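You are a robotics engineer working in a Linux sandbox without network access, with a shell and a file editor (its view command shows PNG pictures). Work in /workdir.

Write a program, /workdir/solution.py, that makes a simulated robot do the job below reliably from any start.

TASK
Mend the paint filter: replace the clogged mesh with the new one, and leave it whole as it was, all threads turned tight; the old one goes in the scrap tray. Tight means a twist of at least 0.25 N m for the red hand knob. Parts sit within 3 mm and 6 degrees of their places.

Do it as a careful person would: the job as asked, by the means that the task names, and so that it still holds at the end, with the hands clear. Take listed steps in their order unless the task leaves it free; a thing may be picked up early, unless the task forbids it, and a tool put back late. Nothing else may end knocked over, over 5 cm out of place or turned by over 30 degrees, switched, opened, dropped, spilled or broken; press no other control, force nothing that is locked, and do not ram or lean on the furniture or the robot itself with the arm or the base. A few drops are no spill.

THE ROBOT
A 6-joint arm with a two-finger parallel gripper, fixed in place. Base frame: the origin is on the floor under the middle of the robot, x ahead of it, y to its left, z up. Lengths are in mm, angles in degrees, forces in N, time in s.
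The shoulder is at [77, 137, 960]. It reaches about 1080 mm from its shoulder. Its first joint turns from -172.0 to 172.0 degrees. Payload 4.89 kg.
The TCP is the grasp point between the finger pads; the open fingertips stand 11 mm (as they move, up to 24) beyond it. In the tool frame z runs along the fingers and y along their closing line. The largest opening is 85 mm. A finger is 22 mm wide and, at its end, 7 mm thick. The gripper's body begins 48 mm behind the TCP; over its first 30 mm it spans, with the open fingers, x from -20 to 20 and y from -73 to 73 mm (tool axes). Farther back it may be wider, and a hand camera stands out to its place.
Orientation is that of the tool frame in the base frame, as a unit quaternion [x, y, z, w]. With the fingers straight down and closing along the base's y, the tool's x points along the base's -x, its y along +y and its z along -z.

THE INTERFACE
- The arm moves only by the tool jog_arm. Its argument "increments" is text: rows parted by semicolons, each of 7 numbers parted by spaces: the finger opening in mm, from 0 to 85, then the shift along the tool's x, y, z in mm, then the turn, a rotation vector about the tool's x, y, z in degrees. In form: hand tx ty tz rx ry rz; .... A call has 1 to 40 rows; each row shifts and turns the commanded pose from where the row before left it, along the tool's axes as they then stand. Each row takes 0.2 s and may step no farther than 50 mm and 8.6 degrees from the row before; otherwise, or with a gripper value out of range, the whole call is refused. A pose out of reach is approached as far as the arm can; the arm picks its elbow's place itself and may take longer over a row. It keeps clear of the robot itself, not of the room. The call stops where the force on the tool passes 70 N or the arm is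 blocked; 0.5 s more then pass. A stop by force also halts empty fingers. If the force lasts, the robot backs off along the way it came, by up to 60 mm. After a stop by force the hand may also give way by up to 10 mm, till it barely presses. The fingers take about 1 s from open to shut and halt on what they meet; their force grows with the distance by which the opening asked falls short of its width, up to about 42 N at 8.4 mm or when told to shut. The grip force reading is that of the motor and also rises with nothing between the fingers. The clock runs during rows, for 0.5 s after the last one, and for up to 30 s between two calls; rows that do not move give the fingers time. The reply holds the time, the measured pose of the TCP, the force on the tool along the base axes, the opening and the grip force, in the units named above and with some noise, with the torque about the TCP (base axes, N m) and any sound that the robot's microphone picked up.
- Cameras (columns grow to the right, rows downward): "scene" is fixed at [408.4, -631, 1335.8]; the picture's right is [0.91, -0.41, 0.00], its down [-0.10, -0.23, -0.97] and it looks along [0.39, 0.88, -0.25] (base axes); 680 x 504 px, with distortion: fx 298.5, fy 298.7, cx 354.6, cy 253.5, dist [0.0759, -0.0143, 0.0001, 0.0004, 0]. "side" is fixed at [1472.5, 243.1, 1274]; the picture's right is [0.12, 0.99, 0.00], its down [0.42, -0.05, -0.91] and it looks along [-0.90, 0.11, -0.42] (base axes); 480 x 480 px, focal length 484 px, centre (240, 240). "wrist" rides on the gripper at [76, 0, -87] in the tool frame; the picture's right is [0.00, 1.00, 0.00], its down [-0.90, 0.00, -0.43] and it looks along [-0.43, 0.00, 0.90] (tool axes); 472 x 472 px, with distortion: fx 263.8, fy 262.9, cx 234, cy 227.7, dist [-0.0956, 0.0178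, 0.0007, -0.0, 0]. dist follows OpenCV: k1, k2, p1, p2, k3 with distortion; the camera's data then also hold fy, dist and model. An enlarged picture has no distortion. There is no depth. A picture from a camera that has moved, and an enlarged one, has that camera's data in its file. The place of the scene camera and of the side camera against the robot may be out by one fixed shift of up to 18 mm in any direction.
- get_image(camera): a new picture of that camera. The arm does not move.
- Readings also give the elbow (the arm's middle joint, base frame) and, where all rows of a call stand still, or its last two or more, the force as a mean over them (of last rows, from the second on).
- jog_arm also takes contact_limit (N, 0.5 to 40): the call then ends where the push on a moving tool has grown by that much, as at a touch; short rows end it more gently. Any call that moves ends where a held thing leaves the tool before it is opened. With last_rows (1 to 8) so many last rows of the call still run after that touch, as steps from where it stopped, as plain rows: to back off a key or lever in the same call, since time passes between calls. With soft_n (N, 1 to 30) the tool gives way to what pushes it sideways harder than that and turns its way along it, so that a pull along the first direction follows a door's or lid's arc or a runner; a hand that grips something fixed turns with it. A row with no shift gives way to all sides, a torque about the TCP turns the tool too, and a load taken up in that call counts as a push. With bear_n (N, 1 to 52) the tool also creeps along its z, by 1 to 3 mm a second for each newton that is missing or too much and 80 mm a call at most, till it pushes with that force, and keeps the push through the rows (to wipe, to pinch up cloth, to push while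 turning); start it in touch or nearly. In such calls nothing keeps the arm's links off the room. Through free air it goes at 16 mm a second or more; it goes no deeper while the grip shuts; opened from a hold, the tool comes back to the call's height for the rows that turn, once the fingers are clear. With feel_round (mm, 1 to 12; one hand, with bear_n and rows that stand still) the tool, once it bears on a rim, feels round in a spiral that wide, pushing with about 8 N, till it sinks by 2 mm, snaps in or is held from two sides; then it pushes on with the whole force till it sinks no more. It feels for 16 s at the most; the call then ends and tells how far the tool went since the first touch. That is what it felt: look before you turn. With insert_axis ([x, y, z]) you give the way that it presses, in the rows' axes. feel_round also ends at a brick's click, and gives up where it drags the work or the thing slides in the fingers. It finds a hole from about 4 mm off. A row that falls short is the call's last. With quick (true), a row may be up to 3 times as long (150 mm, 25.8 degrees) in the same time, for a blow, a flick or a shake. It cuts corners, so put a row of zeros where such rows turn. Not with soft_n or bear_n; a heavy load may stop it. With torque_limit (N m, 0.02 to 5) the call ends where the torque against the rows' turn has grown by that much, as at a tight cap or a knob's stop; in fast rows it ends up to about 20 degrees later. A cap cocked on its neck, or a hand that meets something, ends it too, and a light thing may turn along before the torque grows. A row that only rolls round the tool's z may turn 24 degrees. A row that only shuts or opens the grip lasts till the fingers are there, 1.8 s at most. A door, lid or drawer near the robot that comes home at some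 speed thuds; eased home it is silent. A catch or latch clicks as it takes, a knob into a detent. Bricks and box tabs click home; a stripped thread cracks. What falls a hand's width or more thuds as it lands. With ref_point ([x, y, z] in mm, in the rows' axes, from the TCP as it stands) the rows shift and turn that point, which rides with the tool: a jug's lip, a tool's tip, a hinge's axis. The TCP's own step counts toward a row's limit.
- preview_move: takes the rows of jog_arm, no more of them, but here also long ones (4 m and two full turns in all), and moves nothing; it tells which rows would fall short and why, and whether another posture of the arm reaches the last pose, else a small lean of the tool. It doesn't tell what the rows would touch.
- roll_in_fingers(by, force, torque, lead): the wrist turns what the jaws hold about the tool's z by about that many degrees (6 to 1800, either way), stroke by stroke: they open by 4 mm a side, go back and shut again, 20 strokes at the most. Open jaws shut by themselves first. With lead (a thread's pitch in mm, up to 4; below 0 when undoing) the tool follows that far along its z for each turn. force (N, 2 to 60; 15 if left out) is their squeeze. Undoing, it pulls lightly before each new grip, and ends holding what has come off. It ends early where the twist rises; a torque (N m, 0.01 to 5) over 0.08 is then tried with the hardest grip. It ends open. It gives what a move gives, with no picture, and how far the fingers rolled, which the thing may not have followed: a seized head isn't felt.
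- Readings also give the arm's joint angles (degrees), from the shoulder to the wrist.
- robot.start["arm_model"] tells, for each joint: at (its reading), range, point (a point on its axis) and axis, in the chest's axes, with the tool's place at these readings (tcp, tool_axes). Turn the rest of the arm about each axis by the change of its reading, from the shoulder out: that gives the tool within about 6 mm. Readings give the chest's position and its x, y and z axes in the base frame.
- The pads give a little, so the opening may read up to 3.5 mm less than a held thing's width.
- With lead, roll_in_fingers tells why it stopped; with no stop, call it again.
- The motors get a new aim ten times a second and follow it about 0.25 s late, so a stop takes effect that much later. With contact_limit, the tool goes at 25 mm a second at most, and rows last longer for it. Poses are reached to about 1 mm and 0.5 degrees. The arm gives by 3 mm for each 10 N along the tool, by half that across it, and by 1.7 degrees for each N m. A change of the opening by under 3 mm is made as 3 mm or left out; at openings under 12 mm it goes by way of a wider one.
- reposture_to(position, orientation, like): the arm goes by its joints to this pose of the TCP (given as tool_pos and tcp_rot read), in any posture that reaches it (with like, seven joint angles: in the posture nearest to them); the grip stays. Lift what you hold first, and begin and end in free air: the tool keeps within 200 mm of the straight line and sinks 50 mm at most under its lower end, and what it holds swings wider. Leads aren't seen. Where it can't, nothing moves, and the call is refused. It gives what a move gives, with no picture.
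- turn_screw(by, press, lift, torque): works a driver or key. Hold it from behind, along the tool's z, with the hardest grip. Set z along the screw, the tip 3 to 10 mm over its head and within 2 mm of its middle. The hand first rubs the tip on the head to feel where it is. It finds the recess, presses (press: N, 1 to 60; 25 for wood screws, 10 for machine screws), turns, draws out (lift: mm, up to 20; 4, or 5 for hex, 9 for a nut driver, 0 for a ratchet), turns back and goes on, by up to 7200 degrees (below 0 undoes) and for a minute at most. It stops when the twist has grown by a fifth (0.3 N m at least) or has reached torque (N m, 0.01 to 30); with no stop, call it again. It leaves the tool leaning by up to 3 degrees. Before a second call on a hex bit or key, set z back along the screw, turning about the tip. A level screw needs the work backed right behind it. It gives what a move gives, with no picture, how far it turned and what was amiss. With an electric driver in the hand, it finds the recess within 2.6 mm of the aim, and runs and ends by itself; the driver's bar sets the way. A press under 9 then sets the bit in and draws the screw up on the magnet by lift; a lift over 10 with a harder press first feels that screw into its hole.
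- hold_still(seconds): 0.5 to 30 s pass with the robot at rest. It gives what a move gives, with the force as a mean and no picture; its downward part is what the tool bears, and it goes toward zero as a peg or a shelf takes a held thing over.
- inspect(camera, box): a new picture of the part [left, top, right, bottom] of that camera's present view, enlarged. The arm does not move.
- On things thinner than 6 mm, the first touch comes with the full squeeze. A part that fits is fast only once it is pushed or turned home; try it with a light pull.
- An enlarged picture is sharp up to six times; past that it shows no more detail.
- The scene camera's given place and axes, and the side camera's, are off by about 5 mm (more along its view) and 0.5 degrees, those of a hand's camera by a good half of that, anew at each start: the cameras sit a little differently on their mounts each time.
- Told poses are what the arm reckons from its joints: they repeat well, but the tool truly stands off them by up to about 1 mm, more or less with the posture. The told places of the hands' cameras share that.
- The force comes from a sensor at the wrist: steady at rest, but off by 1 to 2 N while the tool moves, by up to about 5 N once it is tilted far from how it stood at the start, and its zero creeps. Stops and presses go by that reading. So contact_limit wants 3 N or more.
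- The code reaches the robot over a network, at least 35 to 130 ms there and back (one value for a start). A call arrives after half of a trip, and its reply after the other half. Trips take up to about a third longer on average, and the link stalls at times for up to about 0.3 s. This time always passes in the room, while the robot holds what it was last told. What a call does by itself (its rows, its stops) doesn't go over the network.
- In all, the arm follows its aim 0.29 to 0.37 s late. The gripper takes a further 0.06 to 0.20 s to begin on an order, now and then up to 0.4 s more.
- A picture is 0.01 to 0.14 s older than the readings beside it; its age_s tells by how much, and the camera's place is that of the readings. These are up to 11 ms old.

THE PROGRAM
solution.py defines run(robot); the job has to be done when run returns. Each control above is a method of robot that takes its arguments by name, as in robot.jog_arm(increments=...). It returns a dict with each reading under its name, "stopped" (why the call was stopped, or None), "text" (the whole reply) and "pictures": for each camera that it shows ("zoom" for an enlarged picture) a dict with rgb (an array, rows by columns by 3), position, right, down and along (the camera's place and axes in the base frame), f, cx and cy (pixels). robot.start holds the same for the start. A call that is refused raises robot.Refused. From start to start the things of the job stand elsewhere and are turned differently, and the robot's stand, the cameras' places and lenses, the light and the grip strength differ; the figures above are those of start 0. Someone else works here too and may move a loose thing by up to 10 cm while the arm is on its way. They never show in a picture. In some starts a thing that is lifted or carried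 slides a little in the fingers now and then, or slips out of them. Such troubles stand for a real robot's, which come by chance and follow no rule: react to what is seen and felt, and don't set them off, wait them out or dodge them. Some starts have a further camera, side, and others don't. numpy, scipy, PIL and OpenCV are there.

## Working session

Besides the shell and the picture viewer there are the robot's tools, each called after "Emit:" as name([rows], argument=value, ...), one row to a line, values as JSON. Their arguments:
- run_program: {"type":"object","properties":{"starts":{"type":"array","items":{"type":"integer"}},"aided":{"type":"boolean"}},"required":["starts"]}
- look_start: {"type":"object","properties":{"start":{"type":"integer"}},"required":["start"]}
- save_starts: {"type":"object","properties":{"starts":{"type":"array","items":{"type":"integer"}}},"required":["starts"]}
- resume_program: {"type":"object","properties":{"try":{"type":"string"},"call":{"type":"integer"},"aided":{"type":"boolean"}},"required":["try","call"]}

Start 0 reads:
time_s: 0.0
tool_pos: [555.3, 73.3, 1070.0]
tcp_rot: [0.0, 1.0, -0.001, 0.0]
ft_force: [0.0, 0.0, 0.0]
wrist_torque: [0.0, 0.0, 0.0]
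gripper_width: 85.2
gripper_force: 0.0
joint angles: [-7.1, -0.4, 0.0, 101.1, 100.7, 90.1, -7.1]
elbow: [57.9, 6.7, 1385.0]
chest position: [-0.1, -0.1, 960.2]
chest axes: [[1.0, -0.0002, 0.0], [0.0002, 1.0, 0.0], [0.0, 0.0, 1.0]]
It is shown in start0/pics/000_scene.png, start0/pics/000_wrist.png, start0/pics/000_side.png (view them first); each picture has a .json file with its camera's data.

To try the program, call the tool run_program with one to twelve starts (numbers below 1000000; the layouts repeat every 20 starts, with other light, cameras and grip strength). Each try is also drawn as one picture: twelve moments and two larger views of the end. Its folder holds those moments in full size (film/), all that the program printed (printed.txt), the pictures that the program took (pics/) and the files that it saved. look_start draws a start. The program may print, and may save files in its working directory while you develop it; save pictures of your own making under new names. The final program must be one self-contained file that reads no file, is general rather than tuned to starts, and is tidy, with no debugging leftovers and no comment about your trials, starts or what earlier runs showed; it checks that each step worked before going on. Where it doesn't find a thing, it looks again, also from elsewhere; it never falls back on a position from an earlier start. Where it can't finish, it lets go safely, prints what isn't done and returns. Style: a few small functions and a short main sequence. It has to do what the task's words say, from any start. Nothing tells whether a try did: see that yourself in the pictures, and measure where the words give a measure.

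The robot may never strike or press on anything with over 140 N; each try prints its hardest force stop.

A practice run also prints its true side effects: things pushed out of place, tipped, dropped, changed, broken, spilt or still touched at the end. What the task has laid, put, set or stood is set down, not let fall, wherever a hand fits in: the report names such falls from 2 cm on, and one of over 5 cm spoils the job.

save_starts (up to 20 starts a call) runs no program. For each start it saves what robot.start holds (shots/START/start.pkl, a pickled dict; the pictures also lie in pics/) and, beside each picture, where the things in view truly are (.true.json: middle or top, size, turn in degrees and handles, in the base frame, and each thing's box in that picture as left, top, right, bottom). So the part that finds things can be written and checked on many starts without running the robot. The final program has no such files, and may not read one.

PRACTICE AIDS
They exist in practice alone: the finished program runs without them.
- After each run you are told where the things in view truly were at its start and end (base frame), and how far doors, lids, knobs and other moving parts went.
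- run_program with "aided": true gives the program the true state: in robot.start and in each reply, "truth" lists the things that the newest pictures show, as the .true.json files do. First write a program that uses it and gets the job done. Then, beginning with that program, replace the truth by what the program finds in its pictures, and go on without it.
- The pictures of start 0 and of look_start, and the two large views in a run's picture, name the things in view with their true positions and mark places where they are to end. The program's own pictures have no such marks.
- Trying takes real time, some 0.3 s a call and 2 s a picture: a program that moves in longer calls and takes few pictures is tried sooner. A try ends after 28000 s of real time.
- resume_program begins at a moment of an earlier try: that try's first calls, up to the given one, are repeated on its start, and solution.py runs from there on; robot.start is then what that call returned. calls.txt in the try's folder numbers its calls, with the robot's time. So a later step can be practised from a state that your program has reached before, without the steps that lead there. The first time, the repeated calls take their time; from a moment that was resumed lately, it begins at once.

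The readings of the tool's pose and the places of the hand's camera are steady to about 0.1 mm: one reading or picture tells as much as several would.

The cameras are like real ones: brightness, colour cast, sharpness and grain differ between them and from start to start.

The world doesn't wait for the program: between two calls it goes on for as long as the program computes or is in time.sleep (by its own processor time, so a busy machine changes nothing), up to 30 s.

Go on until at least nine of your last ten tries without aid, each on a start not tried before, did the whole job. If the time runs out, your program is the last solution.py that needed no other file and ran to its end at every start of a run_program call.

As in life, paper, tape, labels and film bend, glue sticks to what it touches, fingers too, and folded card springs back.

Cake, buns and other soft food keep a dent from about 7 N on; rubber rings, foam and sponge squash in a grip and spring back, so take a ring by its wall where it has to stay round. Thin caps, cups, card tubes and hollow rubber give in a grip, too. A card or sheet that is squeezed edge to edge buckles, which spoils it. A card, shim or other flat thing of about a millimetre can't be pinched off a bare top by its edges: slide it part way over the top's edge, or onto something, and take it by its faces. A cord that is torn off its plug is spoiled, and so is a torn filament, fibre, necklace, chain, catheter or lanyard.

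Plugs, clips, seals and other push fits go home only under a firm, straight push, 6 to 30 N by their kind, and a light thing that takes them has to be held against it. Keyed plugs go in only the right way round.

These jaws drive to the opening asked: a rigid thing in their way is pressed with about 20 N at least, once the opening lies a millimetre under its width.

```bash
cd /workdir; ls -laR . | head -50; for f in start0/pics/*.json; do echo $f; cat $f; echo; done; nproc; free -g; python3 -c "import cv2, scipy, numpy; print(cv2.__version__, scipy.__version__, numpy.__version__)"
```

```text
.:
total 16
drwxr-xr-x  4 agent agent 4096 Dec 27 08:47 .
drwxr-xr-x 22 root  root  4096 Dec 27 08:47 ..
drwxr-xr-x  2 agent agent 4096 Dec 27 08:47 pics
drwxr-xr-x  3 agent agent 4096 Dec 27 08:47 start0

./pics:
total 8
drwxr-xr-x 2 agent agent 4096 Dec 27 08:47 .
drwxr-xr-x 4 agent agent 4096 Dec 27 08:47 ..

./start0:
total 12
drwxr-xr-x 3 agent agent 4096 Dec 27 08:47 .
drwxr-xr-x 4 agent agent 4096 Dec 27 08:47 ..
drwxr-xr-x 2 agent agent 4096 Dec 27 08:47 pics

./start0/pics:
total 1100
drwxr-xr-x 2 agent agent   4096 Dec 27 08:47 .
drwxr-xr-x 3 agent agent   4096 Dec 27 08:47 ..
-rw-r--r-- 1 agent agent    273 Jan  1  1970 000_scene.json
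-rw-r--r-- 1 agent agent 454789 Jan  1  1970 000_scene.png
-rw-r--r-- 1 agent agent    194 Jan  1  1970 000_side.json
-rw-r--r-- 1 agent agent 318855 Jan  1  1970 000_side.png
-rw-r--r-- 1 agent agent    269 Jan  1  1970 000_wrist.json
-rw-r--r-- 1 agent agent 326880 Jan  1  1970 000_wrist.png
start0/pics/000_scene.json
{"position": [408.4, -631.0, 1335.8], "right": [0.9138, -0.4062, 0.0], "down": [-0.1029, -0.2314, -0.9674], "along": [0.393, 0.884, -0.2532], "f": 298.5, "cx": 354.6, "cy": 253.5, "fy": 298.7, "dist": [0.0759, -0.0143, 0.0001, 0.0004, 0], "model": "radial", "age_s": 0.114}
start0/pics/000_side.json
{"position": [1472.5, 243.1, 1274.0], "right": [0.117, 0.9931, 0.0], "down": [0.4178, -0.0492, -0.9072], "along": [-0.901, 0.1061, -0.4207], "f": 483.7, "cx": 240.0, "cy": 240.0, "age_s": 0.092}
start0/pics/000_wrist.json
{"position": [477.3, 73.6, 1156.1], "right": [-0.0001, 1.0, -0.0016], "down": [0.9029, 0.0008, 0.4299], "along": [0.4299, -0.0013, -0.9029], "f": 263.8, "cx": 234.0, "cy": 227.7, "fy": 262.9, "dist": [-0.0956, 0.0178, 0.0007, -0.0, 0], "model": "radial", "age_s": 0.02}
2
               total        used        free      shared  buff/cache   available
Mem:               3           0           3           0           0           3
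Swap:              0           0           0
4.12.0 1.16.1 2.3.5
```

View /workdir/start0/pics/000_scene.png

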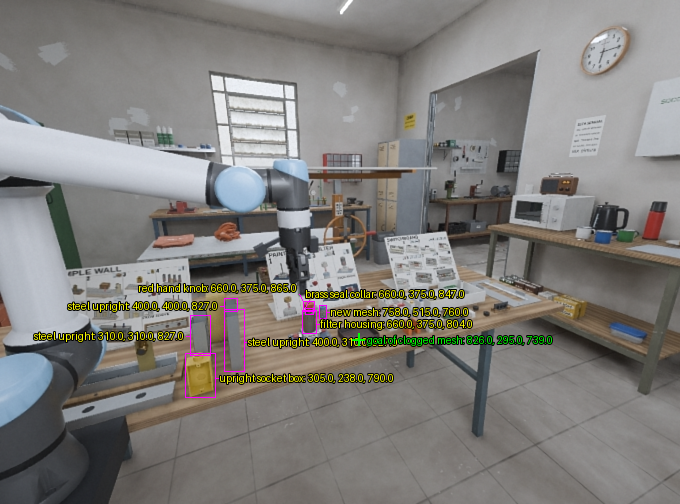

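View /workdir/start0/pics/000_wrist.png

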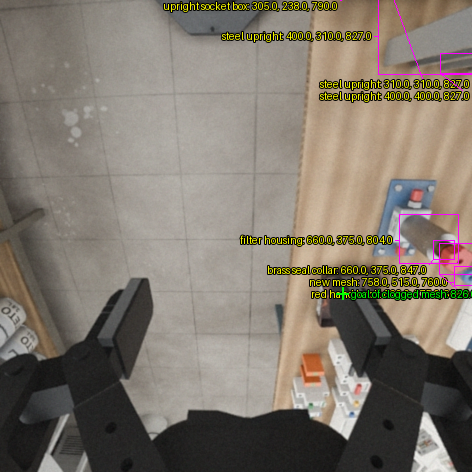

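View /workdir/start0/pics/000_side.png

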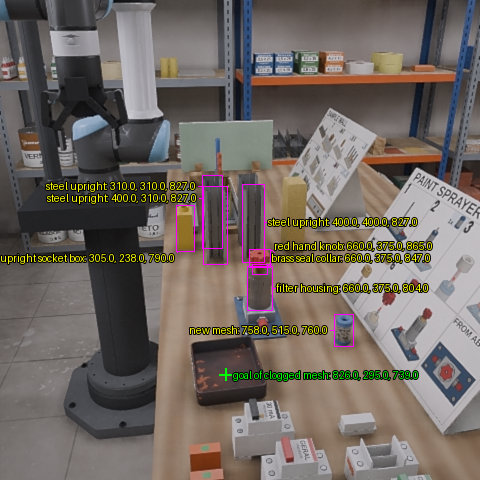

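Emit:
save_starts(starts=[0,1,2,3,4,5,6,7,8,9,10,11,12,13,14,15,16,17,18,19])

```text
shots/0: start.pkl, pics/000_scene.true.json, pics/000_wrist.true.json, pics/000_side.true.json
shots/1: start.pkl, pics/000_scene.true.json, pics/000_wrist.true.json, pics/000_side.true.json
shots/2: start.pkl, pics/000_scene.true.json, pics/000_wrist.true.json, pics/000_side.true.json
shots/3: start.pkl, pics/000_scene.true.json, pics/000_wrist.true.json, pics/000_side.true.json
shots/4: start.pkl, pics/000_scene.true.json, pics/000_wrist.true.json, pics/000_side.true.json
shots/5: start.pkl, pics/000_scene.true.json, pics/000_wrist.true.json, pics/000_side.true.json
shots/6: start.pkl, pics/000_scene.true.json, pics/000_wrist.true.json, pics/000_side.true.json
shots/7: start.pkl, pics/000_scene.true.json, pics/000_wrist.true.json, pics/000_side.true.json
shots/8: start.pkl, pics/000_scene.true.json, pics/000_wrist.true.json, pics/000_side.true.json
shots/9: start.pkl, pics/000_scene.true.json, pics/000_wrist.true.json, pics/000_side.true.json
shots/10: start.pkl, pics/000_scene.true.json, pics/000_wrist.true.json, pics/000_side.true.json
shots/11: start.pkl, pics/000_scene.true.json, pics/000_wrist.true.json, pics/000_side.true.json
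shots/12: start.pkl, pics/000_scene.true.json, pics/000_wrist.true.json, pics/000_side.true.json
shots/13: start.pkl, pics/000_scene.true.json, pics/000_wrist.true.json, pics/000_side.true.json
shots/14: start.pkl, pics/000_scene.true.json, pics/000_wrist.true.json, pics/000_side.true.json
shots/15: start.pkl, pics/000_scene.true.json, pics/000_wrist.true.json, pics/000_side.true.json
shots/16: start.pkl, pics/000_scene.true.json, pics/000_wrist.true.json, pics/000_side.true.json
shots/17: start.pkl, pics/000_scene.true.json, pics/000_wrist.true.json, pics/000_side.true.json
shots/18: start.pkl, pics/000_scene.true.json, pics/000_wrist.true.json, pics/000_side.true.json
shots/19: start.pkl, pics/000_scene.true.json, pics/000_wrist.true.json, pics/000_side.true.json
```

```bash
cd /workdir; ls shots/0 shots/0/pics; cat shots/0/pics/000_side.true.json; echo; python3 -c "
import pickle
d=pickle.load(open('shots/0/start.pkl','rb'))
for k,v in d.items():
    if k!='pictures': print(k, v)
    else:
        for c,p in v.items(): print(c, {a:(b if a!='rgb' else b.shape) for a,b in p.items()})
"
```

```text
shots/0:
pics
start.pkl

shots/0/pics:
000_scene.json
000_scene.png
000_scene.true.json
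000_side.json
000_side.png
000_side.true.json
000_wrist.json
000_wrist.png
000_wrist.true.json
{"time_s": 0.0, "things": [{"name": "new mesh", "centre": [758.0, 515.0, 760.0], "size": [30.0, 30.0, 50.0], "yaw": -160.0, "tilt": 0, "foot_top_z": [735.0, 785.0], "box": [334, 314, 353, 346]}, {"name": "filter housing", "centre": [660.0, 375.0, 804.0], "size": [48.0, 48.0, 74.0], "yaw": 0.0, "tilt": 0, "foot_top_z": [767.0, 841.0], "box": [247, 266, 272, 310]}, {"name": "brass seal collar", "centre": [660.0, 375.0, 847.0], "size": [27.0, 27.0, 12.0], "yaw": 0.0, "tilt": 0, "foot_top_z": [841.0, 853.0], "box": [252, 264, 267, 274]}, {"name": "red hand knob", "centre": [660.0, 375.0, 865.0], "size": [41.0, 36.0, 24.0], "yaw": 0.0, "tilt": 0, "foot_top_z": [853.0, 877.0], "box": [249, 249, 270, 267]}, {"name": "scrap tray", "top": [826.0, 295.0, 739.0], "size": [120.0, 100.0], "yaw": 3.0}, {"name": "steel upright", "centre": [400.0, 310.0, 827.0], "size": [35.0, 48.0, 185.0], "yaw": 0.0, "tilt": 0, "foot_top_z": [735.0, 920.0], "box": [203, 186, 227, 264]}, {"name": "upright socket box", "centre": [305.0, 238.0, 790.0], "size": [58.0, 40.0, 110.0], "yaw": 0.0, "tilt": 0, "foot_top_z": [735.0, 845.0], "box": [176, 205, 194, 251]}, {"name": "steel upright", "centre": [310.0, 310.0, 827.0], "size": [35.0, 48.0, 185.0], "yaw": 0.0, "tilt": 0, "foot_top_z": [735.0, 920.0], "box": [202, 175, 222, 248]}, {"name": "steel upright", "centre": [400.0, 400.0, 827.0], "size": [35.0, 48.0, 185.0], "yaw": 0.0, "tilt": 0, "foot_top_z": [735.0, 920.0], "box": [242, 184, 264, 262]}]}
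stopped None
text time_s: 0.0
tool_pos: [555.3, 73.3, 1070.0]
tcp_rot: [0.0, 1.0, -0.001, 0.0]
ft_force: [0.0, 0.0, 0.0]
wrist_torque: [0.0, 0.0, 0.0]
gripper_width: 85.2
gripper_force: 0.0
joint angles: [-7.1, -0.4, 0.0, 101.1, 100.7, 90.1, -7.1]
elbow: [57.9, 6.7, 1385.0]
chest position: [-0.1, -0.1, 960.2]
chest axes: [[1.0, -0.0002, 0.0], [0.0002, 1.0, 0.0], [0.0, 0.0, 1.0]]
time_s 0.0
tool_pos [555.3, 73.3, 1070.0]
tcp_rot [0.0, 1.0, -0.001, 0.0]
ft_force [0.0, 0.0, 0.0]
wrist_torque [0.0, 0.0, 0.0]
gripper_width 85.2
gripper_force 0.0
joint angles [-7.1, -0.4, 0.0, 101.1, 100.7, 90.1, -7.1]
elbow [57.9, 6.7, 1385.0]
chest position [-0.1, -0.1, 960.2]
chest axes [[1.0, -0.0002, 0.0], [0.0002, 1.0, 0.0], [0.0, 0.0, 1.0]]
scene {'position': array([ 408.4, -631. , 1335.8]), 'right': array([ 0.9138, -0.4062,  0.    ]), 'down': array([-0.1029, -0.2314, -0.9674]), 'along': array([ 0.393 ,  0.884 , -0.2532]), 'f': 298.5, 'cx': 354.6, 'cy': 253.5, 'fy': 298.7, 'dist': array([ 0.0759, -0.0143,  0.0001,  0.0004,  0.    ]), 'model': 'radial', 'age_s': 0.114, 'rgb': (504, 680, 3)}
wrist {'position': array([ 477.3,   73.6, 1156.1]), 'right': array([-1.0e-04,  1.0e+00, -1.6e-03]), 'down': array([9.029e-01, 8.000e-04, 4.299e-01]), 'along': array([ 0.4299, -0.0013, -0.9029]), 'f': 263.8, 'cx': 234.0, 'cy': 227.7, 'fy': 262.9, 'dist': array([-0.0956,  0.0178,  0.0007, -0.    ,  0.    ]), 'model': 'radial', 'age_s': 0.02, 'rgb': (472, 472, 3)}
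side {'position': array([1472.5,  243.1, 1274. ]), 'right': array([0.117 , 0.9931, 0.    ]), 'down': array([ 0.4178, -0.0492, -0.9072]), 'along': array([-0.901 ,  0.1061, -0.4207]), 'f': 483.7, 'cx': 240.0, 'cy': 240.0, 'age_s': 0.092, 'rgb': (480, 480, 3)}
arm_model {'at': [-7.06, -0.35, 0.0, 101.09, 100.73, 90.07, -7.07], 'range': [[-170.0, 170.0], [-95.0, 112.0], [0.0, 0.0], [2.0, 164.0], [-66.0, 273.0], [-170.0, 170.0], [-175.0, 175.0]], 'point': [[60.0, 0.0, 0.0], [77.0, 137.0, 0.0], [77.0, 137.0, 0.0], [58.3, 7.3, 425.0], [440.5, -40.1, 352.0], [456.1, 85.9, 352.0], [555.3, 73.5, 252.0]], 'axis': [[0.0, 0.0, 1.0], [0.123, 0.9924, 0.0], [0.0, 0.0, 0.0], [0.123, 0.9924, 0.0], [-0.123, -0.9924, 0.0], [-0.9924, 0.123, 0.0001], [-0.0003, -0.0012, -1.0]], 'slides': [False, False, False, False, False, False, False], 'tcp': [555.3, 73.4, 109.9], 'tool_axes': [[-1.0, 0.0, 0.0003], [0.0, 1.0, -0.0012], [-0.0003, -0.0012, -1.0]]}
```

```bash
cd /workdir; python3 -c "
import pickle, json, glob
for s in range(20):
    d=pickle.load(open(f'shots/{s}/start.pkl','rb'))
    print('==',s,d['tool_pos'],d['tcp_rot'],d['chest position'], list(d['pictures']), {c:(p['rgb'].shape, p['f'], p['position']) for c,p in d['pictures'].items()})
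    seen={}
    for f in glob.glob(f'shots/{s}/pics/*.true.json'):
        for t in json.load(open(f))['things']:
            seen[(t['name'],tuple(t.get('centre',t.get('top'))))]=t
    for k,t in sorted(seen.items()):
        print('   ',t['name'],t.get('centre',t.get('top')),t['size'],t['yaw'])
"
```

```text
== 0 [555.3, 73.3, 1070.0] [0.0, 1.0, -0.001, 0.0] [-0.1, -0.1, 960.2] ['scene', 'wrist', 'side'] {'scene': ((504, 680, 3), 298.5, array([ 408.4, -631. , 1335.8])), 'wrist': ((472, 472, 3), 263.8, array([ 477.3,   73.6, 1156.1])), 'side': ((480, 480, 3), 483.7, array([1472.5,  243.1, 1274. ]))}
    brass seal collar [660.0, 375.0, 847.0] [27.0, 27.0, 12.0] 0.0
    filter housing [660.0, 375.0, 804.0] [48.0, 48.0, 74.0] 0.0
    new mesh [758.0, 515.0, 760.0] [30.0, 30.0, 50.0] -160.0
    red hand knob [660.0, 375.0, 865.0] [41.0, 36.0, 24.0] 0.0
    scrap tray [826.0, 295.0, 739.0] [120.0, 100.0] 3.0
    steel upright [310.0, 310.0, 827.0] [35.0, 48.0, 185.0] 0.0
    steel upright [400.0, 310.0, 827.0] [35.0, 48.0, 185.0] 0.0
    steel upright [400.0, 400.0, 827.0] [35.0, 48.0, 185.0] 0.0
    upright socket box [305.0, 238.0, 790.0] [58.0, 40.0, 110.0] 0.0
== 1 [559.0, -42.5, 1146.1] [0.001, 1.0, 0.0, 0.001] [0.0, -0.1, 959.8] ['scene', 'wrist', 'side'] {'scene': ((504, 680, 3), 284.6, array([ 415. , -489. , 1330.4])), 'wrist': ((472, 472, 3), 263.8, array([ 481.1,  -42.2, 1232.2])), 'side': ((480, 480, 3), 630.3, array([ 145. , -224.2, 1275.9]))}
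    brass seal collar [660.0, 375.0, 847.0] [27.0, 27.0, 12.0] 0.0
    filter housing [660.0, 375.0, 804.0] [48.0, 48.0, 74.0] 0.0
    new mesh [589.0, 519.0, 760.0] [30.0, 30.0, 50.0] -92.0
    red hand knob [660.0, 375.0, 865.0] [41.0, 36.0, 24.0] 0.0
    scrap tray [852.0, 349.0, 739.0] [120.0, 100.0] -14.0
== 2 [324.6, 450.8, 1137.8] [0.0, 1.0, 0.0, 0.0] [0.1, 0.1, 960.0] ['scene', 'wrist', 'side'] {'scene': ((504, 680, 3), 290.0, array([  48.5, -628.5, 1341.6])), 'wrist': ((472, 472, 3), 263.8, array([ 246.9,  451.6, 1224.1])), 'side': ((480, 480, 3), 616.0, array([   3.1,  -80.6, 1183.8]))}
    brass seal collar [710.0, 475.0, 847.0] [27.0, 27.0, 12.0] 0.0
    filter housing [710.0, 475.0, 804.0] [48.0, 48.0, 74.0] 0.0
    new mesh [585.0, 461.0, 760.0] [30.0, 30.0, 50.0] 89.0
    red hand knob [710.0, 475.0, 865.0] [41.0, 36.0, 24.0] 0.0
    rock wool slab [405.0, 610.0, 826.0] [68.0, 46.0, 182.0] 0.0
    scrap tray [820.0, 616.0, 739.0] [120.0, 100.0] -3.0
    steel upright [360.0, 410.0, 827.0] [35.0, 48.0, 185.0] 0.0
    steel upright [360.0, 500.0, 827.0] [35.0, 48.0, 185.0] 0.0
    steel upright [450.0, 410.0, 827.0] [35.0, 48.0, 185.0] 0.0
    steel upright [450.0, 500.0, 827.0] [35.0, 48.0, 185.0] 0.0
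    upright socket box [355.0, 338.0, 790.0] [58.0, 40.0, 110.0] 0.0
== 3 [559.5, 34.3, 1082.9] [0.001, 1.0, 0.0, 0.0] [-0.1, 0.1, 959.9] ['scene', 'wrist', 'side'] {'scene': ((504, 680, 3), 271.8, array([ 234.4, -633.9, 1341.5])), 'wrist': ((472, 472, 3), 263.8, array([ 482.9,   35.6, 1169.2])), 'side': ((480, 480, 3), 396.5, array([1402.1,  156.4, 1141.2]))}
    brass seal collar [560.0, 525.0, 847.0] [27.0, 27.0, 12.0] 0.0
    filter housing [560.0, 525.0, 804.0] [48.0, 48.0, 74.0] 0.0
    new mesh [403.0, 711.0, 760.0] [30.0, 30.0, 50.0] 132.0
    red hand knob [560.0, 525.0, 865.0] [41.0, 36.0, 24.0] 0.0
    scrap tray [721.0, 519.0, 739.0] [120.0, 100.0] 10.0
== 4 [519.7, 209.1, 1137.3] [0.0, 1.0, 0.0, 0.0] [0.0, -0.2, 960.1] ['scene', 'wrist', 'side'] {'scene': ((504, 680, 3), 258.2, array([  63.9, -638.1, 1329.9])), 'wrist': ((472, 472, 3), 263.8, array([ 442.5,  208.2, 1223.6])), 'side': ((480, 480, 3), 524.9, array([ 204.9, -263.5, 1067.7]))}
    brass seal collar [610.0, 375.0, 847.0] [27.0, 27.0, 12.0] 0.0
    filter housing [610.0, 375.0, 804.0] [48.0, 48.0, 74.0] 0.0
    new mesh [520.0, 305.0, 760.0] [30.0, 30.0, 50.0] -62.0
    red hand knob [610.0, 375.0, 865.0] [41.0, 36.0, 24.0] 0.0
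    scrap tray [800.0, 303.0, 739.0] [120.0, 100.0] 25.0
    steel upright [260.0, 310.0, 827.0] [35.0, 48.0, 185.0] 0.0
    steel upright [260.0, 400.0, 827.0] [35.0, 48.0, 185.0] 0.0
    steel upright [350.0, 310.0, 827.0] [35.0, 48.0, 185.0] 0.0
    steel upright [350.0, 400.0, 827.0] [35.0, 48.0, 185.0] 0.0
    upright socket box [255.0, 238.0, 790.0] [58.0, 40.0, 110.0] 0.0
== 5 [516.0, 173.4, 1121.4] [0.0, 1.0, 0.0, 0.0] [0.0, 0.1, 959.9] ['scene', 'wrist', 'side'] {'scene': ((504, 680, 3), 290.1, array([ 218.1, -479.6, 1334.7])), 'wrist': ((472, 472, 3), 263.8, array([ 438.1,  173. , 1207.7])), 'side': ((480, 480, 3), 498.6, array([1397.9,  249.7, 1210.4]))}
    brass seal collar [610.0, 525.0, 847.0] [27.0, 27.0, 12.0] 0.0
    filter housing [610.0, 525.0, 804.0] [48.0, 48.0, 74.0] 0.0
    new mesh [437.0, 487.0, 760.0] [30.0, 30.0, 50.0] 32.0
    red hand knob [610.0, 525.0, 865.0] [41.0, 36.0, 24.0] 0.0
    scrap tray [789.0, 624.0, 739.0] [120.0, 100.0] -20.0
    steel upright [350.0, 460.0, 827.0] [35.0, 48.0, 185.0] 0.0
== 6 [566.6, 311.2, 1090.6] [-0.001, 1.0, 0.0, 0.001] [-0.1, -0.1, 960.0] ['scene', 'wrist', 'side'] {'scene': ((504, 680, 3), 247.1, array([ 392.7, -629.8, 1500.1])), 'wrist': ((472, 472, 3), 263.8, array([ 491.7,  310.7, 1176.7])), 'side': ((480, 480, 3), 454.1, array([1371.7,  354.6, 1138.5]))}
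    black leakage switch [828.0, 480.0, 772.0] [36.0, 80.0, 75.0] 0.0
    brass seal collar [510.0, 525.0, 847.0] [27.0, 27.0, 12.0] 0.0
    filter housing [510.0, 525.0, 804.0] [48.0, 48.0, 74.0] 0.0
    new mesh [374.0, 420.0, 760.0] [30.0, 30.0, 50.0] -30.0
    red hand knob [510.0, 525.0, 865.0] [41.0, 36.0, 24.0] 0.0
    scrap tray [688.0, 534.0, 739.0] [120.0, 100.0] 16.0
    scrap tray [688.0, 534.0, 750.0] [130.0, 110.0, 30.0] 16.0
    steel upright [250.0, 460.0, 827.0] [35.0, 48.0, 185.0] 0.0
== 7 [557.9, 70.9, 1141.8] [0.0, 1.0, 0.001, -0.001] [-0.0, -0.1, 960.0] ['scene', 'wrist', 'side'] {'scene': ((504, 680, 3), 320.1, array([  60.8, -486. , 1489. ])), 'wrist': ((472, 472, 3), 263.8, array([ 482.9,   70.9, 1228.2])), 'side': ((480, 480, 3), 485.7, array([1444.1,  -35.9, 1200.6]))}
    brass seal collar [660.0, 375.0, 847.0] [27.0, 27.0, 12.0] 0.0
    filter housing [660.0, 375.0, 804.0] [48.0, 48.0, 74.0] 0.0
    new mesh [674.0, 231.0, 760.0] [30.0, 30.0, 50.0] 75.0
    red hand knob [660.0, 375.0, 865.0] [41.0, 36.0, 24.0] 0.0
    scrap tray [841.0, 302.0, 739.0] [120.0, 100.0] -21.0
    steel upright [400.0, 310.0, 827.0] [35.0, 48.0, 185.0] 0.0
== 8 [556.0, 67.7, 1053.5] [0.0, 1.0, -0.001, 0.0] [0.1, 0.0, 960.0] ['scene', 'wrist', 'side'] {'scene': ((504, 680, 3), 269.4, array([ 236.2, -486.1, 1338.4])), 'wrist': ((472, 472, 3), 263.8, array([ 481.1,   69. , 1140. ])), 'side': ((480, 480, 3), 436.3, array([1401.1,  368.7, 1250.1]))}
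    brass seal collar [510.0, 475.0, 847.0] [27.0, 27.0, 12.0] 0.0
    filter housing [510.0, 475.0, 804.0] [48.0, 48.0, 74.0] 0.0
    new mesh [486.0, 536.0, 760.0] [30.0, 30.0, 50.0] 88.0
    red hand knob [510.0, 475.0, 865.0] [41.0, 36.0, 24.0] 0.0
    scrap tray [661.0, 392.0, 739.0] [120.0, 100.0] 21.0
== 9 [355.7, 348.9, 1131.3] [0.0, 1.0, 0.0, -0.001] [-0.1, 0.0, 960.1] ['scene', 'wrist', 'side'] {'scene': ((504, 680, 3), 266.7, array([  68.3,  644.3, 1331.5])), 'wrist': ((472, 472, 3), 263.8, array([ 279.8,  349.9, 1217.6])), 'side': ((480, 480, 3), 659.4, array([1712.5,  294. , 1366.2]))}
    brass seal collar [610.0, 375.0, 847.0] [27.0, 27.0, 12.0] 0.0
    filter housing [610.0, 375.0, 804.0] [48.0, 48.0, 74.0] 0.0
    new mesh [606.0, 455.0, 760.0] [30.0, 30.0, 50.0] -38.0
    red hand knob [610.0, 375.0, 865.0] [41.0, 36.0, 24.0] 0.0
    rock wool slab [305.0, 510.0, 826.0] [68.0, 46.0, 182.0] 0.0
    scrap tray [803.0, 322.0, 739.0] [120.0, 100.0] 8.0
    steel upright [260.0, 310.0, 827.0] [35.0, 48.0, 185.0] 0.0
    steel upright [260.0, 400.0, 827.0] [35.0, 48.0, 185.0] 0.0
    steel upright [350.0, 310.0, 827.0] [35.0, 48.0, 185.0] 0.0
    steel upright [350.0, 400.0, 827.0] [35.0, 48.0, 185.0] 0.0
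    upright socket box [255.0, 238.0, 790.0] [58.0, 40.0, 110.0] 0.0
== 10 [512.0, 179.9, 1075.3] [0.0, 1.0, 0.0, 0.0] [0.1, -0.1, 959.9] ['scene', 'wrist', 'side'] {'scene': ((504, 680, 3), 219.3, array([  65.9,  486.7, 1335.5])), 'wrist': ((472, 472, 3), 263.8, array([ 434.3,  180.6, 1161.8])), 'side': ((480, 480, 3), 450.9, array([1464.9,  339. , 1197.8]))}
    brass seal collar [660.0, 475.0, 847.0] [27.0, 27.0, 12.0] 0.0
    filter housing [660.0, 475.0, 804.0] [48.0, 48.0, 74.0] 0.0
    new mesh [657.0, 338.0, 760.0] [30.0, 30.0, 50.0] 9.0
    red hand knob [660.0, 475.0, 865.0] [41.0, 36.0, 24.0] 0.0
    scrap tray [731.0, 587.0, 739.0] [120.0, 100.0] 6.0
    steel upright [310.0, 410.0, 827.0] [35.0, 48.0, 185.0] 0.0
    steel upright [400.0, 410.0, 827.0] [35.0, 48.0, 185.0] 0.0
    steel upright [400.0, 500.0, 827.0] [35.0, 48.0, 185.0] 0.0
    upright socket box [305.0, 338.0, 790.0] [58.0, 40.0, 110.0] 0.0
== 11 [552.8, 21.2, 1089.9] [0.001, 1.0, 0.0, 0.0] [-0.1, 0.1, 960.1] ['scene', 'wrist', 'side'] {'scene': ((504, 680, 3), 331.8, array([  63.2,  493.5, 1485.5])), 'wrist': ((472, 472, 3), 263.8, array([ 477.7,   20.5, 1176.1])), 'side': ((480, 480, 3), 659.4, array([ 148.6, -254.6, 1269.2]))}
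    brass seal collar [560.0, 475.0, 847.0] [27.0, 27.0, 12.0] 0.0
    filter housing [560.0, 475.0, 804.0] [48.0, 48.0, 74.0] 0.0
    new mesh [454.0, 470.0, 760.0] [30.0, 30.0, 50.0] -98.0
    red hand knob [560.0, 475.0, 865.0] [41.0, 36.0, 24.0] 0.0
    scrap tray [742.0, 482.0, 739.0] [120.0, 100.0] 8.0
== 12 [534.0, 61.8, 1157.9] [0.0, 1.0, 0.0, 0.0] [0.1, 0.1, 960.0] ['scene', 'wrist', 'side'] {'scene': ((504, 680, 3), 316.7, array([ 410.3, -633.9, 1331.3])), 'wrist': ((472, 472, 3), 263.8, array([ 459. ,   61.7, 1244.1])), 'side': ((480, 480, 3), 461.2, array([1353. ,  403.2, 1149.8]))}
    brass seal collar [510.0, 375.0, 847.0] [27.0, 27.0, 12.0] 0.0
    filter housing [510.0, 375.0, 804.0] [48.0, 48.0, 74.0] 0.0
    new mesh [505.0, 315.0, 760.0] [30.0, 30.0, 50.0] 140.0
    red hand knob [510.0, 375.0, 865.0] [41.0, 36.0, 24.0] 0.0
    scrap tray [654.0, 445.0, 739.0] [120.0, 100.0] 32.0
== 13 [218.0, 532.6, 1083.8] [0.0, 1.0, 0.0, 0.0] [-0.0, -0.1, 959.8] ['scene', 'wrist', 'side'] {'scene': ((504, 680, 3), 329.9, array([ 408. , -630.3, 1497.7])), 'wrist': ((472, 472, 3), 263.8, array([ 140.8,  531.3, 1170.3])), 'side': ((480, 480, 3), 616.2, array([ 193.4, -269.1, 1261.8]))}
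    brass seal collar [660.0, 475.0, 847.0] [27.0, 27.0, 12.0] 0.0
    filter housing [660.0, 475.0, 804.0] [48.0, 48.0, 74.0] 0.0
    leaflet [55.0, 789.0, 868.0] [420.0, 193.0, 265.0] 0.0
    new mesh [698.0, 378.0, 760.0] [30.0, 30.0, 50.0] 86.0
    red hand knob [660.0, 475.0, 865.0] [41.0, 36.0, 24.0] 0.0
    rock wool slab [355.0, 610.0, 826.0] [68.0, 46.0, 182.0] 0.0
    scrap tray [845.0, 438.0, 739.0] [120.0, 100.0] -22.0
    short top track [60.0, 347.0, 748.0] [356.0, 54.0, 26.0] 0.0
    steel upright [310.0, 410.0, 827.0] [35.0, 48.0, 185.0] 0.0
    steel upright [310.0, 500.0, 827.0] [35.0, 48.0, 185.0] 0.0
    steel upright [400.0, 410.0, 827.0] [35.0, 48.0, 185.0] 0.0
    steel upright [400.0, 500.0, 827.0] [35.0, 48.0, 185.0] 0.0
    upright socket box [305.0, 338.0, 790.0] [58.0, 40.0, 110.0] 0.0
== 14 [184.7, 529.3, 1115.6] [0.0, 1.0, 0.0, 0.0] [0.2, -0.2, 960.1] ['scene', 'wrist', 'side'] {'scene': ((504, 680, 3), 300.3, array([ 395.7, -482.4, 1329.5])), 'wrist': ((472, 472, 3), 263.8, array([ 107.8,  527.8, 1201.9])), 'side': ((480, 480, 3), 492.1, array([1299.2,  248.9, 1081.1]))}
    brass seal collar [560.0, 525.0, 847.0] [27.0, 27.0, 12.0] 0.0
    filter housing [560.0, 525.0, 804.0] [48.0, 48.0, 74.0] 0.0
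    new mesh [391.0, 420.0, 760.0] [30.0, 30.0, 50.0] 169.0
    red hand knob [560.0, 525.0, 865.0] [41.0, 36.0, 24.0] 0.0
    rock wool slab [255.0, 660.0, 826.0] [68.0, 46.0, 182.0] 0.0
    scrap tray [764.0, 480.0, 739.0] [120.0, 100.0] 22.0
    short top track [-40.0, 397.0, 748.0] [356.0, 54.0, 26.0] 0.0
    steel upright [210.0, 460.0, 827.0] [35.0, 48.0, 185.0] 0.0
    steel upright [210.0, 550.0, 827.0] [35.0, 48.0, 185.0] 0.0
    steel upright [300.0, 460.0, 827.0] [35.0, 48.0, 185.0] 0.0
    steel upright [300.0, 550.0, 827.0] [35.0, 48.0, 185.0] 0.0
    upright socket box [205.0, 388.0, 790.0] [58.0, 40.0, 110.0] 0.0
== 15 [368.1, 235.4, 1080.9] [0.0, 1.0, 0.001, 0.001] [-0.1, -0.1, 960.0] ['scene', 'wrist', 'side'] {'scene': ((504, 680, 3), 285.3, array([ 399.1,  487.4, 1323.8])), 'wrist': ((472, 472, 3), 263.8, array([ 293. ,  234.8, 1166.9])), 'side': ((480, 480, 3), 457.6, array([1148.7, -560. , 1166.1]))}
    brass seal collar [732.0, 11.0, 847.0] [27.0, 27.0, 12.0] -45.0
    filter housing [732.0, 11.0, 804.0] [48.0, 48.0, 74.0] -45.0
    new mesh [783.0, 60.0, 760.0] [30.0, 30.0, 50.0] 89.0
    red hand knob [732.0, 11.0, 865.0] [41.0, 36.0, 24.0] -45.0
    rock wool slab [612.0, 322.0, 826.0] [68.0, 46.0, 182.0] -45.0
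    scrap tray [813.0, -118.0, 739.0] [120.0, 100.0] -58.0
    short top track [217.0, 344.0, 748.0] [356.0, 54.0, 26.0] -45.0
    steel upright [438.0, 212.0, 827.0] [35.0, 48.0, 185.0] -45.0
    steel upright [502.0, 149.0, 827.0] [35.0, 48.0, 185.0] -45.0
    steel upright [502.0, 276.0, 827.0] [35.0, 48.0, 185.0] -45.0
    steel upright [566.0, 212.0, 827.0] [35.0, 48.0, 185.0] -45.0
    upright socket box [384.0, 165.0, 790.0] [58.0, 40.0, 110.0] -45.0
== 16 [586.2, 100.0, 1103.5] [0.0, 1.0, 0.0, 0.0] [-0.0, 0.1, 959.9] ['scene', 'wrist', 'side'] {'scene': ((504, 680, 3), 314.1, array([  58.4, -630.1, 1340.6])), 'wrist': ((472, 472, 3), 263.8, array([ 508.7,   99.8, 1190. ])), 'side': ((480, 480, 3), 655.4, array([-442.1,   62.1, 1399.9]))}
    brass seal collar [560.0, 475.0, 847.0] [27.0, 27.0, 12.0] 0.0
    filter housing [560.0, 475.0, 804.0] [48.0, 48.0, 74.0] 0.0
    new mesh [484.0, 559.0, 760.0] [30.0, 30.0, 50.0] 122.0
    red hand knob [560.0, 475.0, 865.0] [41.0, 36.0, 24.0] 0.0
    scrap tray [727.0, 447.0, 739.0] [120.0, 100.0] -17.0
== 17 [465.0, -64.6, 1063.2] [-0.002, 1.0, -0.001, 0.001] [0.1, -0.1, 959.9] ['scene', 'wrist', 'side'] {'scene': ((504, 680, 3), 300.9, array([  52.3, -628.6, 1339.8])), 'wrist': ((472, 472, 3), 263.8, array([ 387.5,  -65.7, 1149.5])), 'side': ((480, 480, 3), 453.7, array([1000.7, -375.3, 1254.2]))}
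    brass seal collar [610.0, 425.0, 847.0] [27.0, 27.0, 12.0] 0.0
    filter housing [610.0, 425.0, 804.0] [48.0, 48.0, 74.0] 0.0
    new mesh [405.0, 376.0, 760.0] [30.0, 30.0, 50.0] -12.0
    red hand knob [610.0, 425.0, 865.0] [41.0, 36.0, 24.0] 0.0
    scrap tray [772.0, 522.0, 739.0] [120.0, 100.0] -9.0
== 18 [507.9, 389.9, 1077.3] [0.0, 1.0, 0.0, 0.0] [0.1, -0.1, 960.0] ['scene', 'wrist', 'side'] {'scene': ((504, 680, 3), 289.8, array([  67. ,  503.4, 1328.5])), 'wrist': ((472, 472, 3), 263.8, array([ 432. ,  390.8, 1163.5])), 'side': ((480, 480, 3), 534.6, array([1449.8,  207. , 1168. ]))}
    brass seal collar [710.0, 525.0, 847.0] [27.0, 27.0, 12.0] 0.0
    filter housing [710.0, 525.0, 804.0] [48.0, 48.0, 74.0] 0.0
    new mesh [624.0, 651.0, 760.0] [30.0, 30.0, 50.0] -22.0
    red hand knob [710.0, 525.0, 865.0] [41.0, 36.0, 24.0] 0.0
    rock wool slab [405.0, 660.0, 826.0] [68.0, 46.0, 182.0] 0.0
    scrap tray [919.0, 491.0, 739.0] [120.0, 100.0] 7.0
    steel upright [360.0, 460.0, 827.0] [35.0, 48.0, 185.0] 0.0
    steel upright [360.0, 550.0, 827.0] [35.0, 48.0, 185.0] 0.0
    steel upright [450.0, 460.0, 827.0] [35.0, 48.0, 185.0] 0.0
    steel upright [450.0, 550.0, 827.0] [35.0, 48.0, 185.0] 0.0
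    upright socket box [355.0, 388.0, 790.0] [58.0, 40.0, 110.0] 0.0
== 19 [435.1, 331.5, 1075.6] [0.0, 1.0, 0.0, -0.001] [-0.1, -0.1, 960.0] ['scene', 'wrist', 'side'] {'scene': ((504, 680, 3), 304.6, array([ 404.4, -629.1, 1338.7])), 'wrist': ((472, 472, 3), 263.8, array([ 359.8,  332.2, 1161.9])), 'side': ((480, 480, 3), 548.6, array([ 271.2, -212.4, 1242.2]))}
    brass seal collar [710.0, 375.0, 847.0] [27.0, 27.0, 12.0] 0.0
    filter housing [710.0, 375.0, 804.0] [48.0, 48.0, 74.0] 0.0
    new mesh [843.0, 426.0, 760.0] [30.0, 30.0, 50.0] -117.0
    red hand knob [710.0, 375.0, 865.0] [41.0, 36.0, 24.0] 0.0
    rock wool slab [405.0, 510.0, 826.0] [68.0, 46.0, 182.0] 0.0
    scrap tray [570.0, 401.0, 739.0] [120.0, 100.0] 92.0
    scrap tray [570.0, 401.0, 750.0] [130.0, 110.0, 30.0] 92.0
    steel upright [360.0, 310.0, 827.0] [35.0, 48.0, 185.0] 0.0
    steel upright [360.0, 400.0, 827.0] [35.0, 48.0, 185.0] 0.0
    steel upright [450.0, 310.0, 827.0] [35.0, 48.0, 185.0] 0.0
    steel upright [450.0, 400.0, 827.0] [35.0, 48.0, 185.0] 0.0
    upright socket box [355.0, 238.0, 790.0] [58.0, 40.0, 110.0] 0.0
```

```bash
cd /workdir; mkdir -p tmp; cat > montage.py <<'EOF'
import sys, cv2, numpy as np
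def montage(files, out, cols=4, size=None, labels=None):
    ims=[cv2.imread(f) if isinstance(f,str) else f for f in files]
    if size: ims=[cv2.resize(i,(size,int(i.shape[0]*size/i.shape[1])),interpolation=cv2.INTER_AREA if size<i.shape[1] else cv2.INTER_CUBIC) for i in ims]
    h=max(i.shape[0] for i in ims); w=max(i.shape[1] for i in ims)
    rows=(len(ims)+cols-1)//cols
    M=np.zeros((rows*h,cols*w,3),np.uint8)
    for k,i in enumerate(ims):
        i=i.copy()
        lab=labels[k] if labels else (files[k][-28:] if isinstance(files[k],str) else str(k))
        cv2.putText(i,lab,(3,14),0,0.45,(0,0,0),3); cv2.putText(i,lab,(3,14),0,0.45,(0,255,255),1)
        M[(k//cols)*h:(k//cols)*h+i.shape[0],(k%cols)*w:(k%cols)*w+i.shape[1]]=i
    cv2.imwrite(out,M)
if __name__=='__main__':
    montage(sys.argv[4:],sys.argv[1],int(sys.argv[2]),int(sys.argv[3]) or None)
EOF
python3 montage.py tmp/m.png 4 400 $(for i in 0 1 2 3 4 5 6 7 8 9 10 11; do echo shots/$i/pics/000_side.png; done)
python3 montage.py tmp/m2.png 4 400 $(for i in 0 1 2 9 10 11 13 14 15 17 18 19; do echo shots/$i/pics/000_scene.png; done)
```

```text
(no output)
```

View /workdir/tmp/m.png

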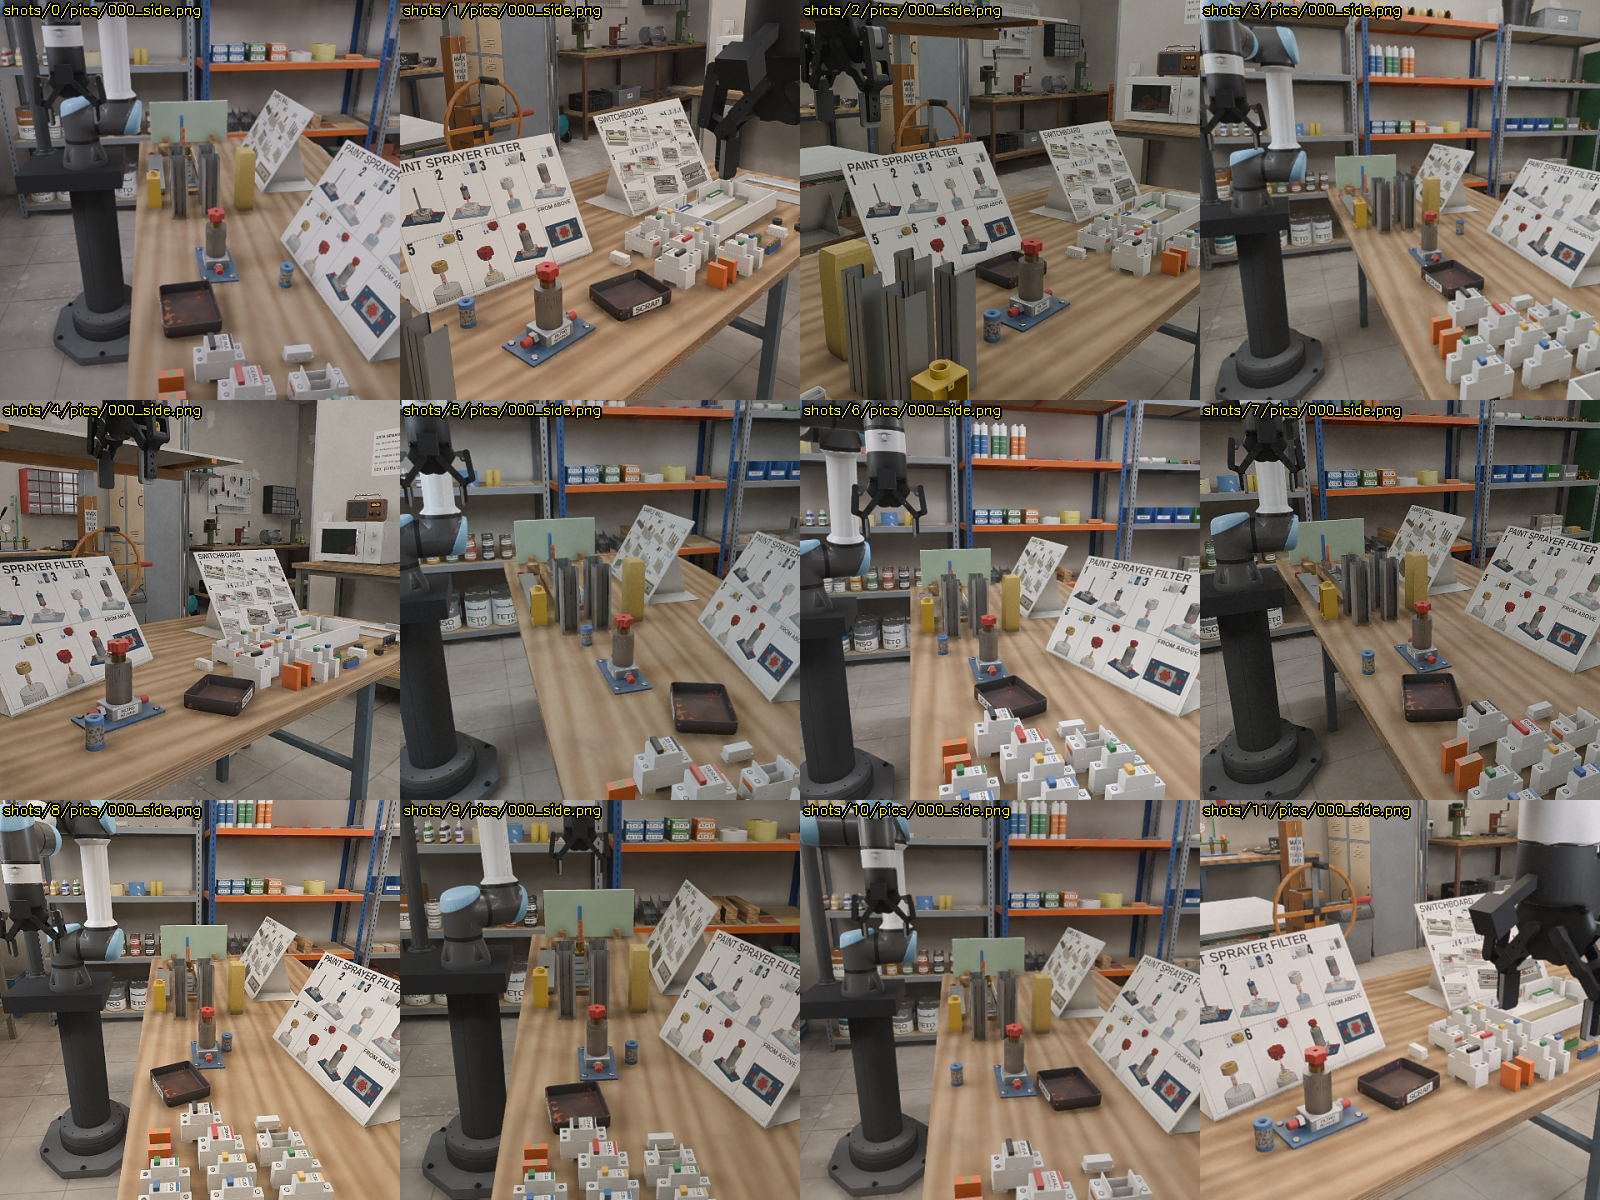

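View /workdir/tmp/m2.png

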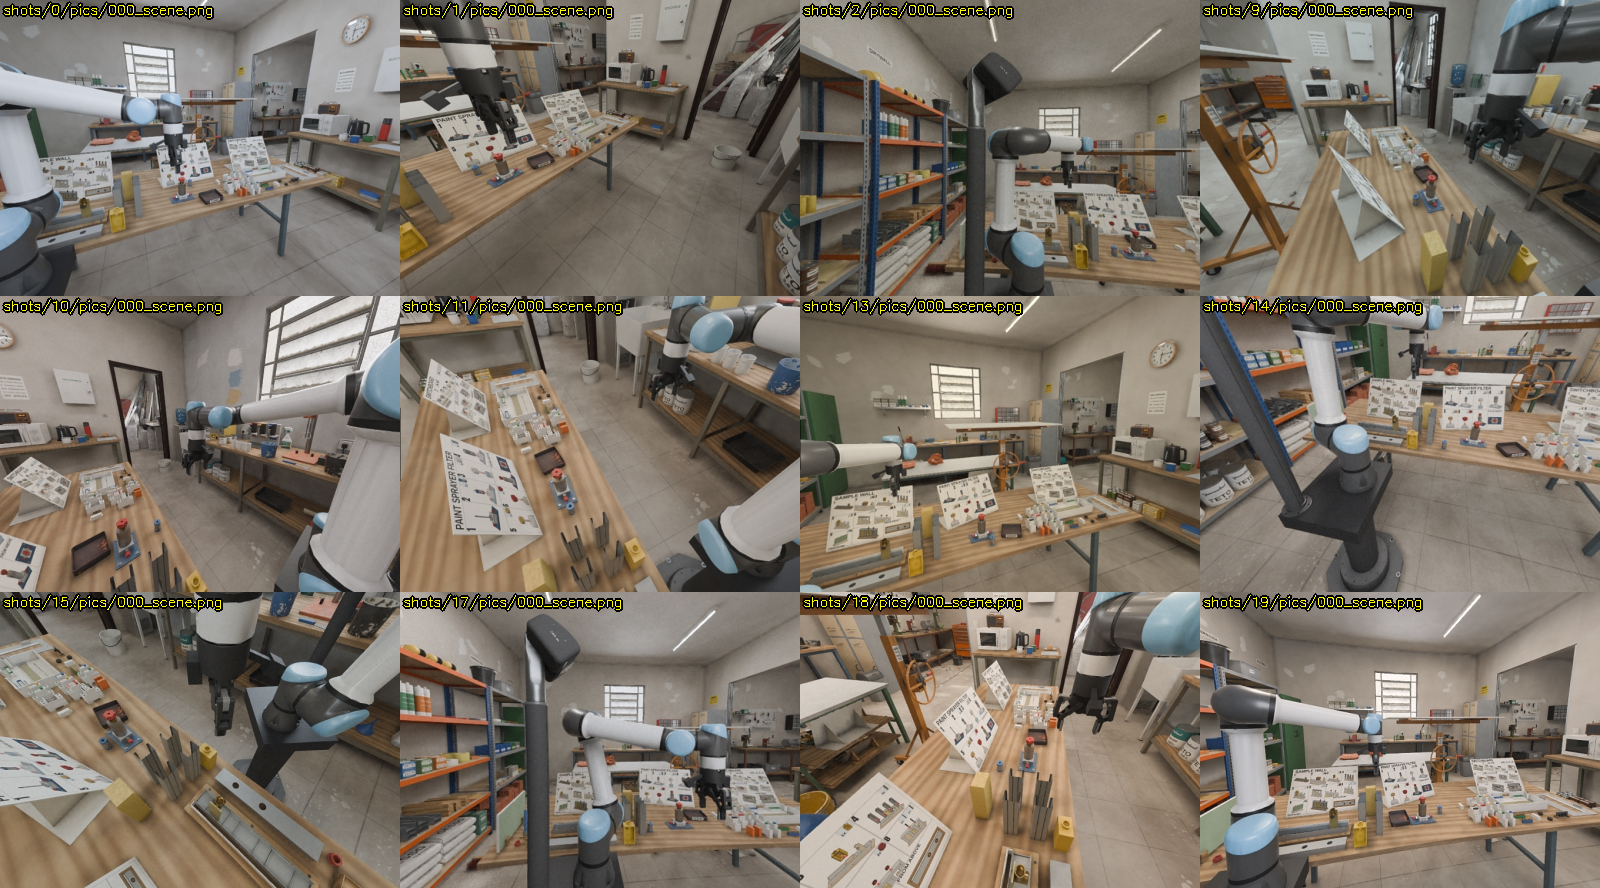

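```bash
cd /workdir; cat > solution.py <<'EOF'
import numpy as np, time
from scipy.spatial.transform import Rotation as R

def pose(r):
    return np.array(r['tool_pos'],float), R.from_quat(r['tcp_rot'])
DOWN=R.from_quat([0,1,0,0])
def rows_to(p0,r0,p1,r1,hand,step=45,turn=8):
    rv=(r0.inv()*r1).as_rotvec()
    n=int(max(1,np.ceil(np.linalg.norm(p1-p0)/step),np.ceil(np.degrees(np.linalg.norm(rv))/turn)))
    rows=[];r=r0
    for i in range(n):
        d=r.inv().apply((p1-p0)/n)
        rows.append([hand,*d,*np.degrees(rv/n)])
        r=r*R.from_rotvec(rv/n)
    return rows
def txt(rows): return '; '.join(' '.join('%.3f'%v for v in r) for r in rows)
def run(robot):
    st=robot.start
    def go(p,r,hand=85,**k):
        nonlocal st
        t=time.time()
        st=robot.jog_arm(increments=txt(rows_to(*pose(st),np.array(p,float),r,hand)),**k)
        print(p,st['text'],list(st['pictures']) if 'pictures' in st else None, time.time()-t)
    yaw=lambda a:R.from_euler('z',a,degrees=True)*DOWN
    go([600,375,1100],yaw(0))
    go([660,375,1000],yaw(0))
    t=time.time();r=robot.get_image(camera='wrist');print(r['text'],time.time()-t, r.keys())
    go([640,400,1020],yaw(90)*R.from_euler('y',-20,degrees=True))
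    r=robot.get_image(camera='wrist')
    r=robot.inspect(camera='wrist',box=[100,50,372,322]);print(r['text'],{k:v for k,v in r['pictures']['zoom'].items() if k!='rgb'},r['pictures']['zoom']['rgb'].shape)
    r=robot.inspect(camera='side',box=[220,235,310,345])
    r=robot.inspect(camera='side',box=[320,300,370,360])
    r=robot.inspect(camera='scene',box=[260,235,370,335])
EOF
```

```text
(no output)
```

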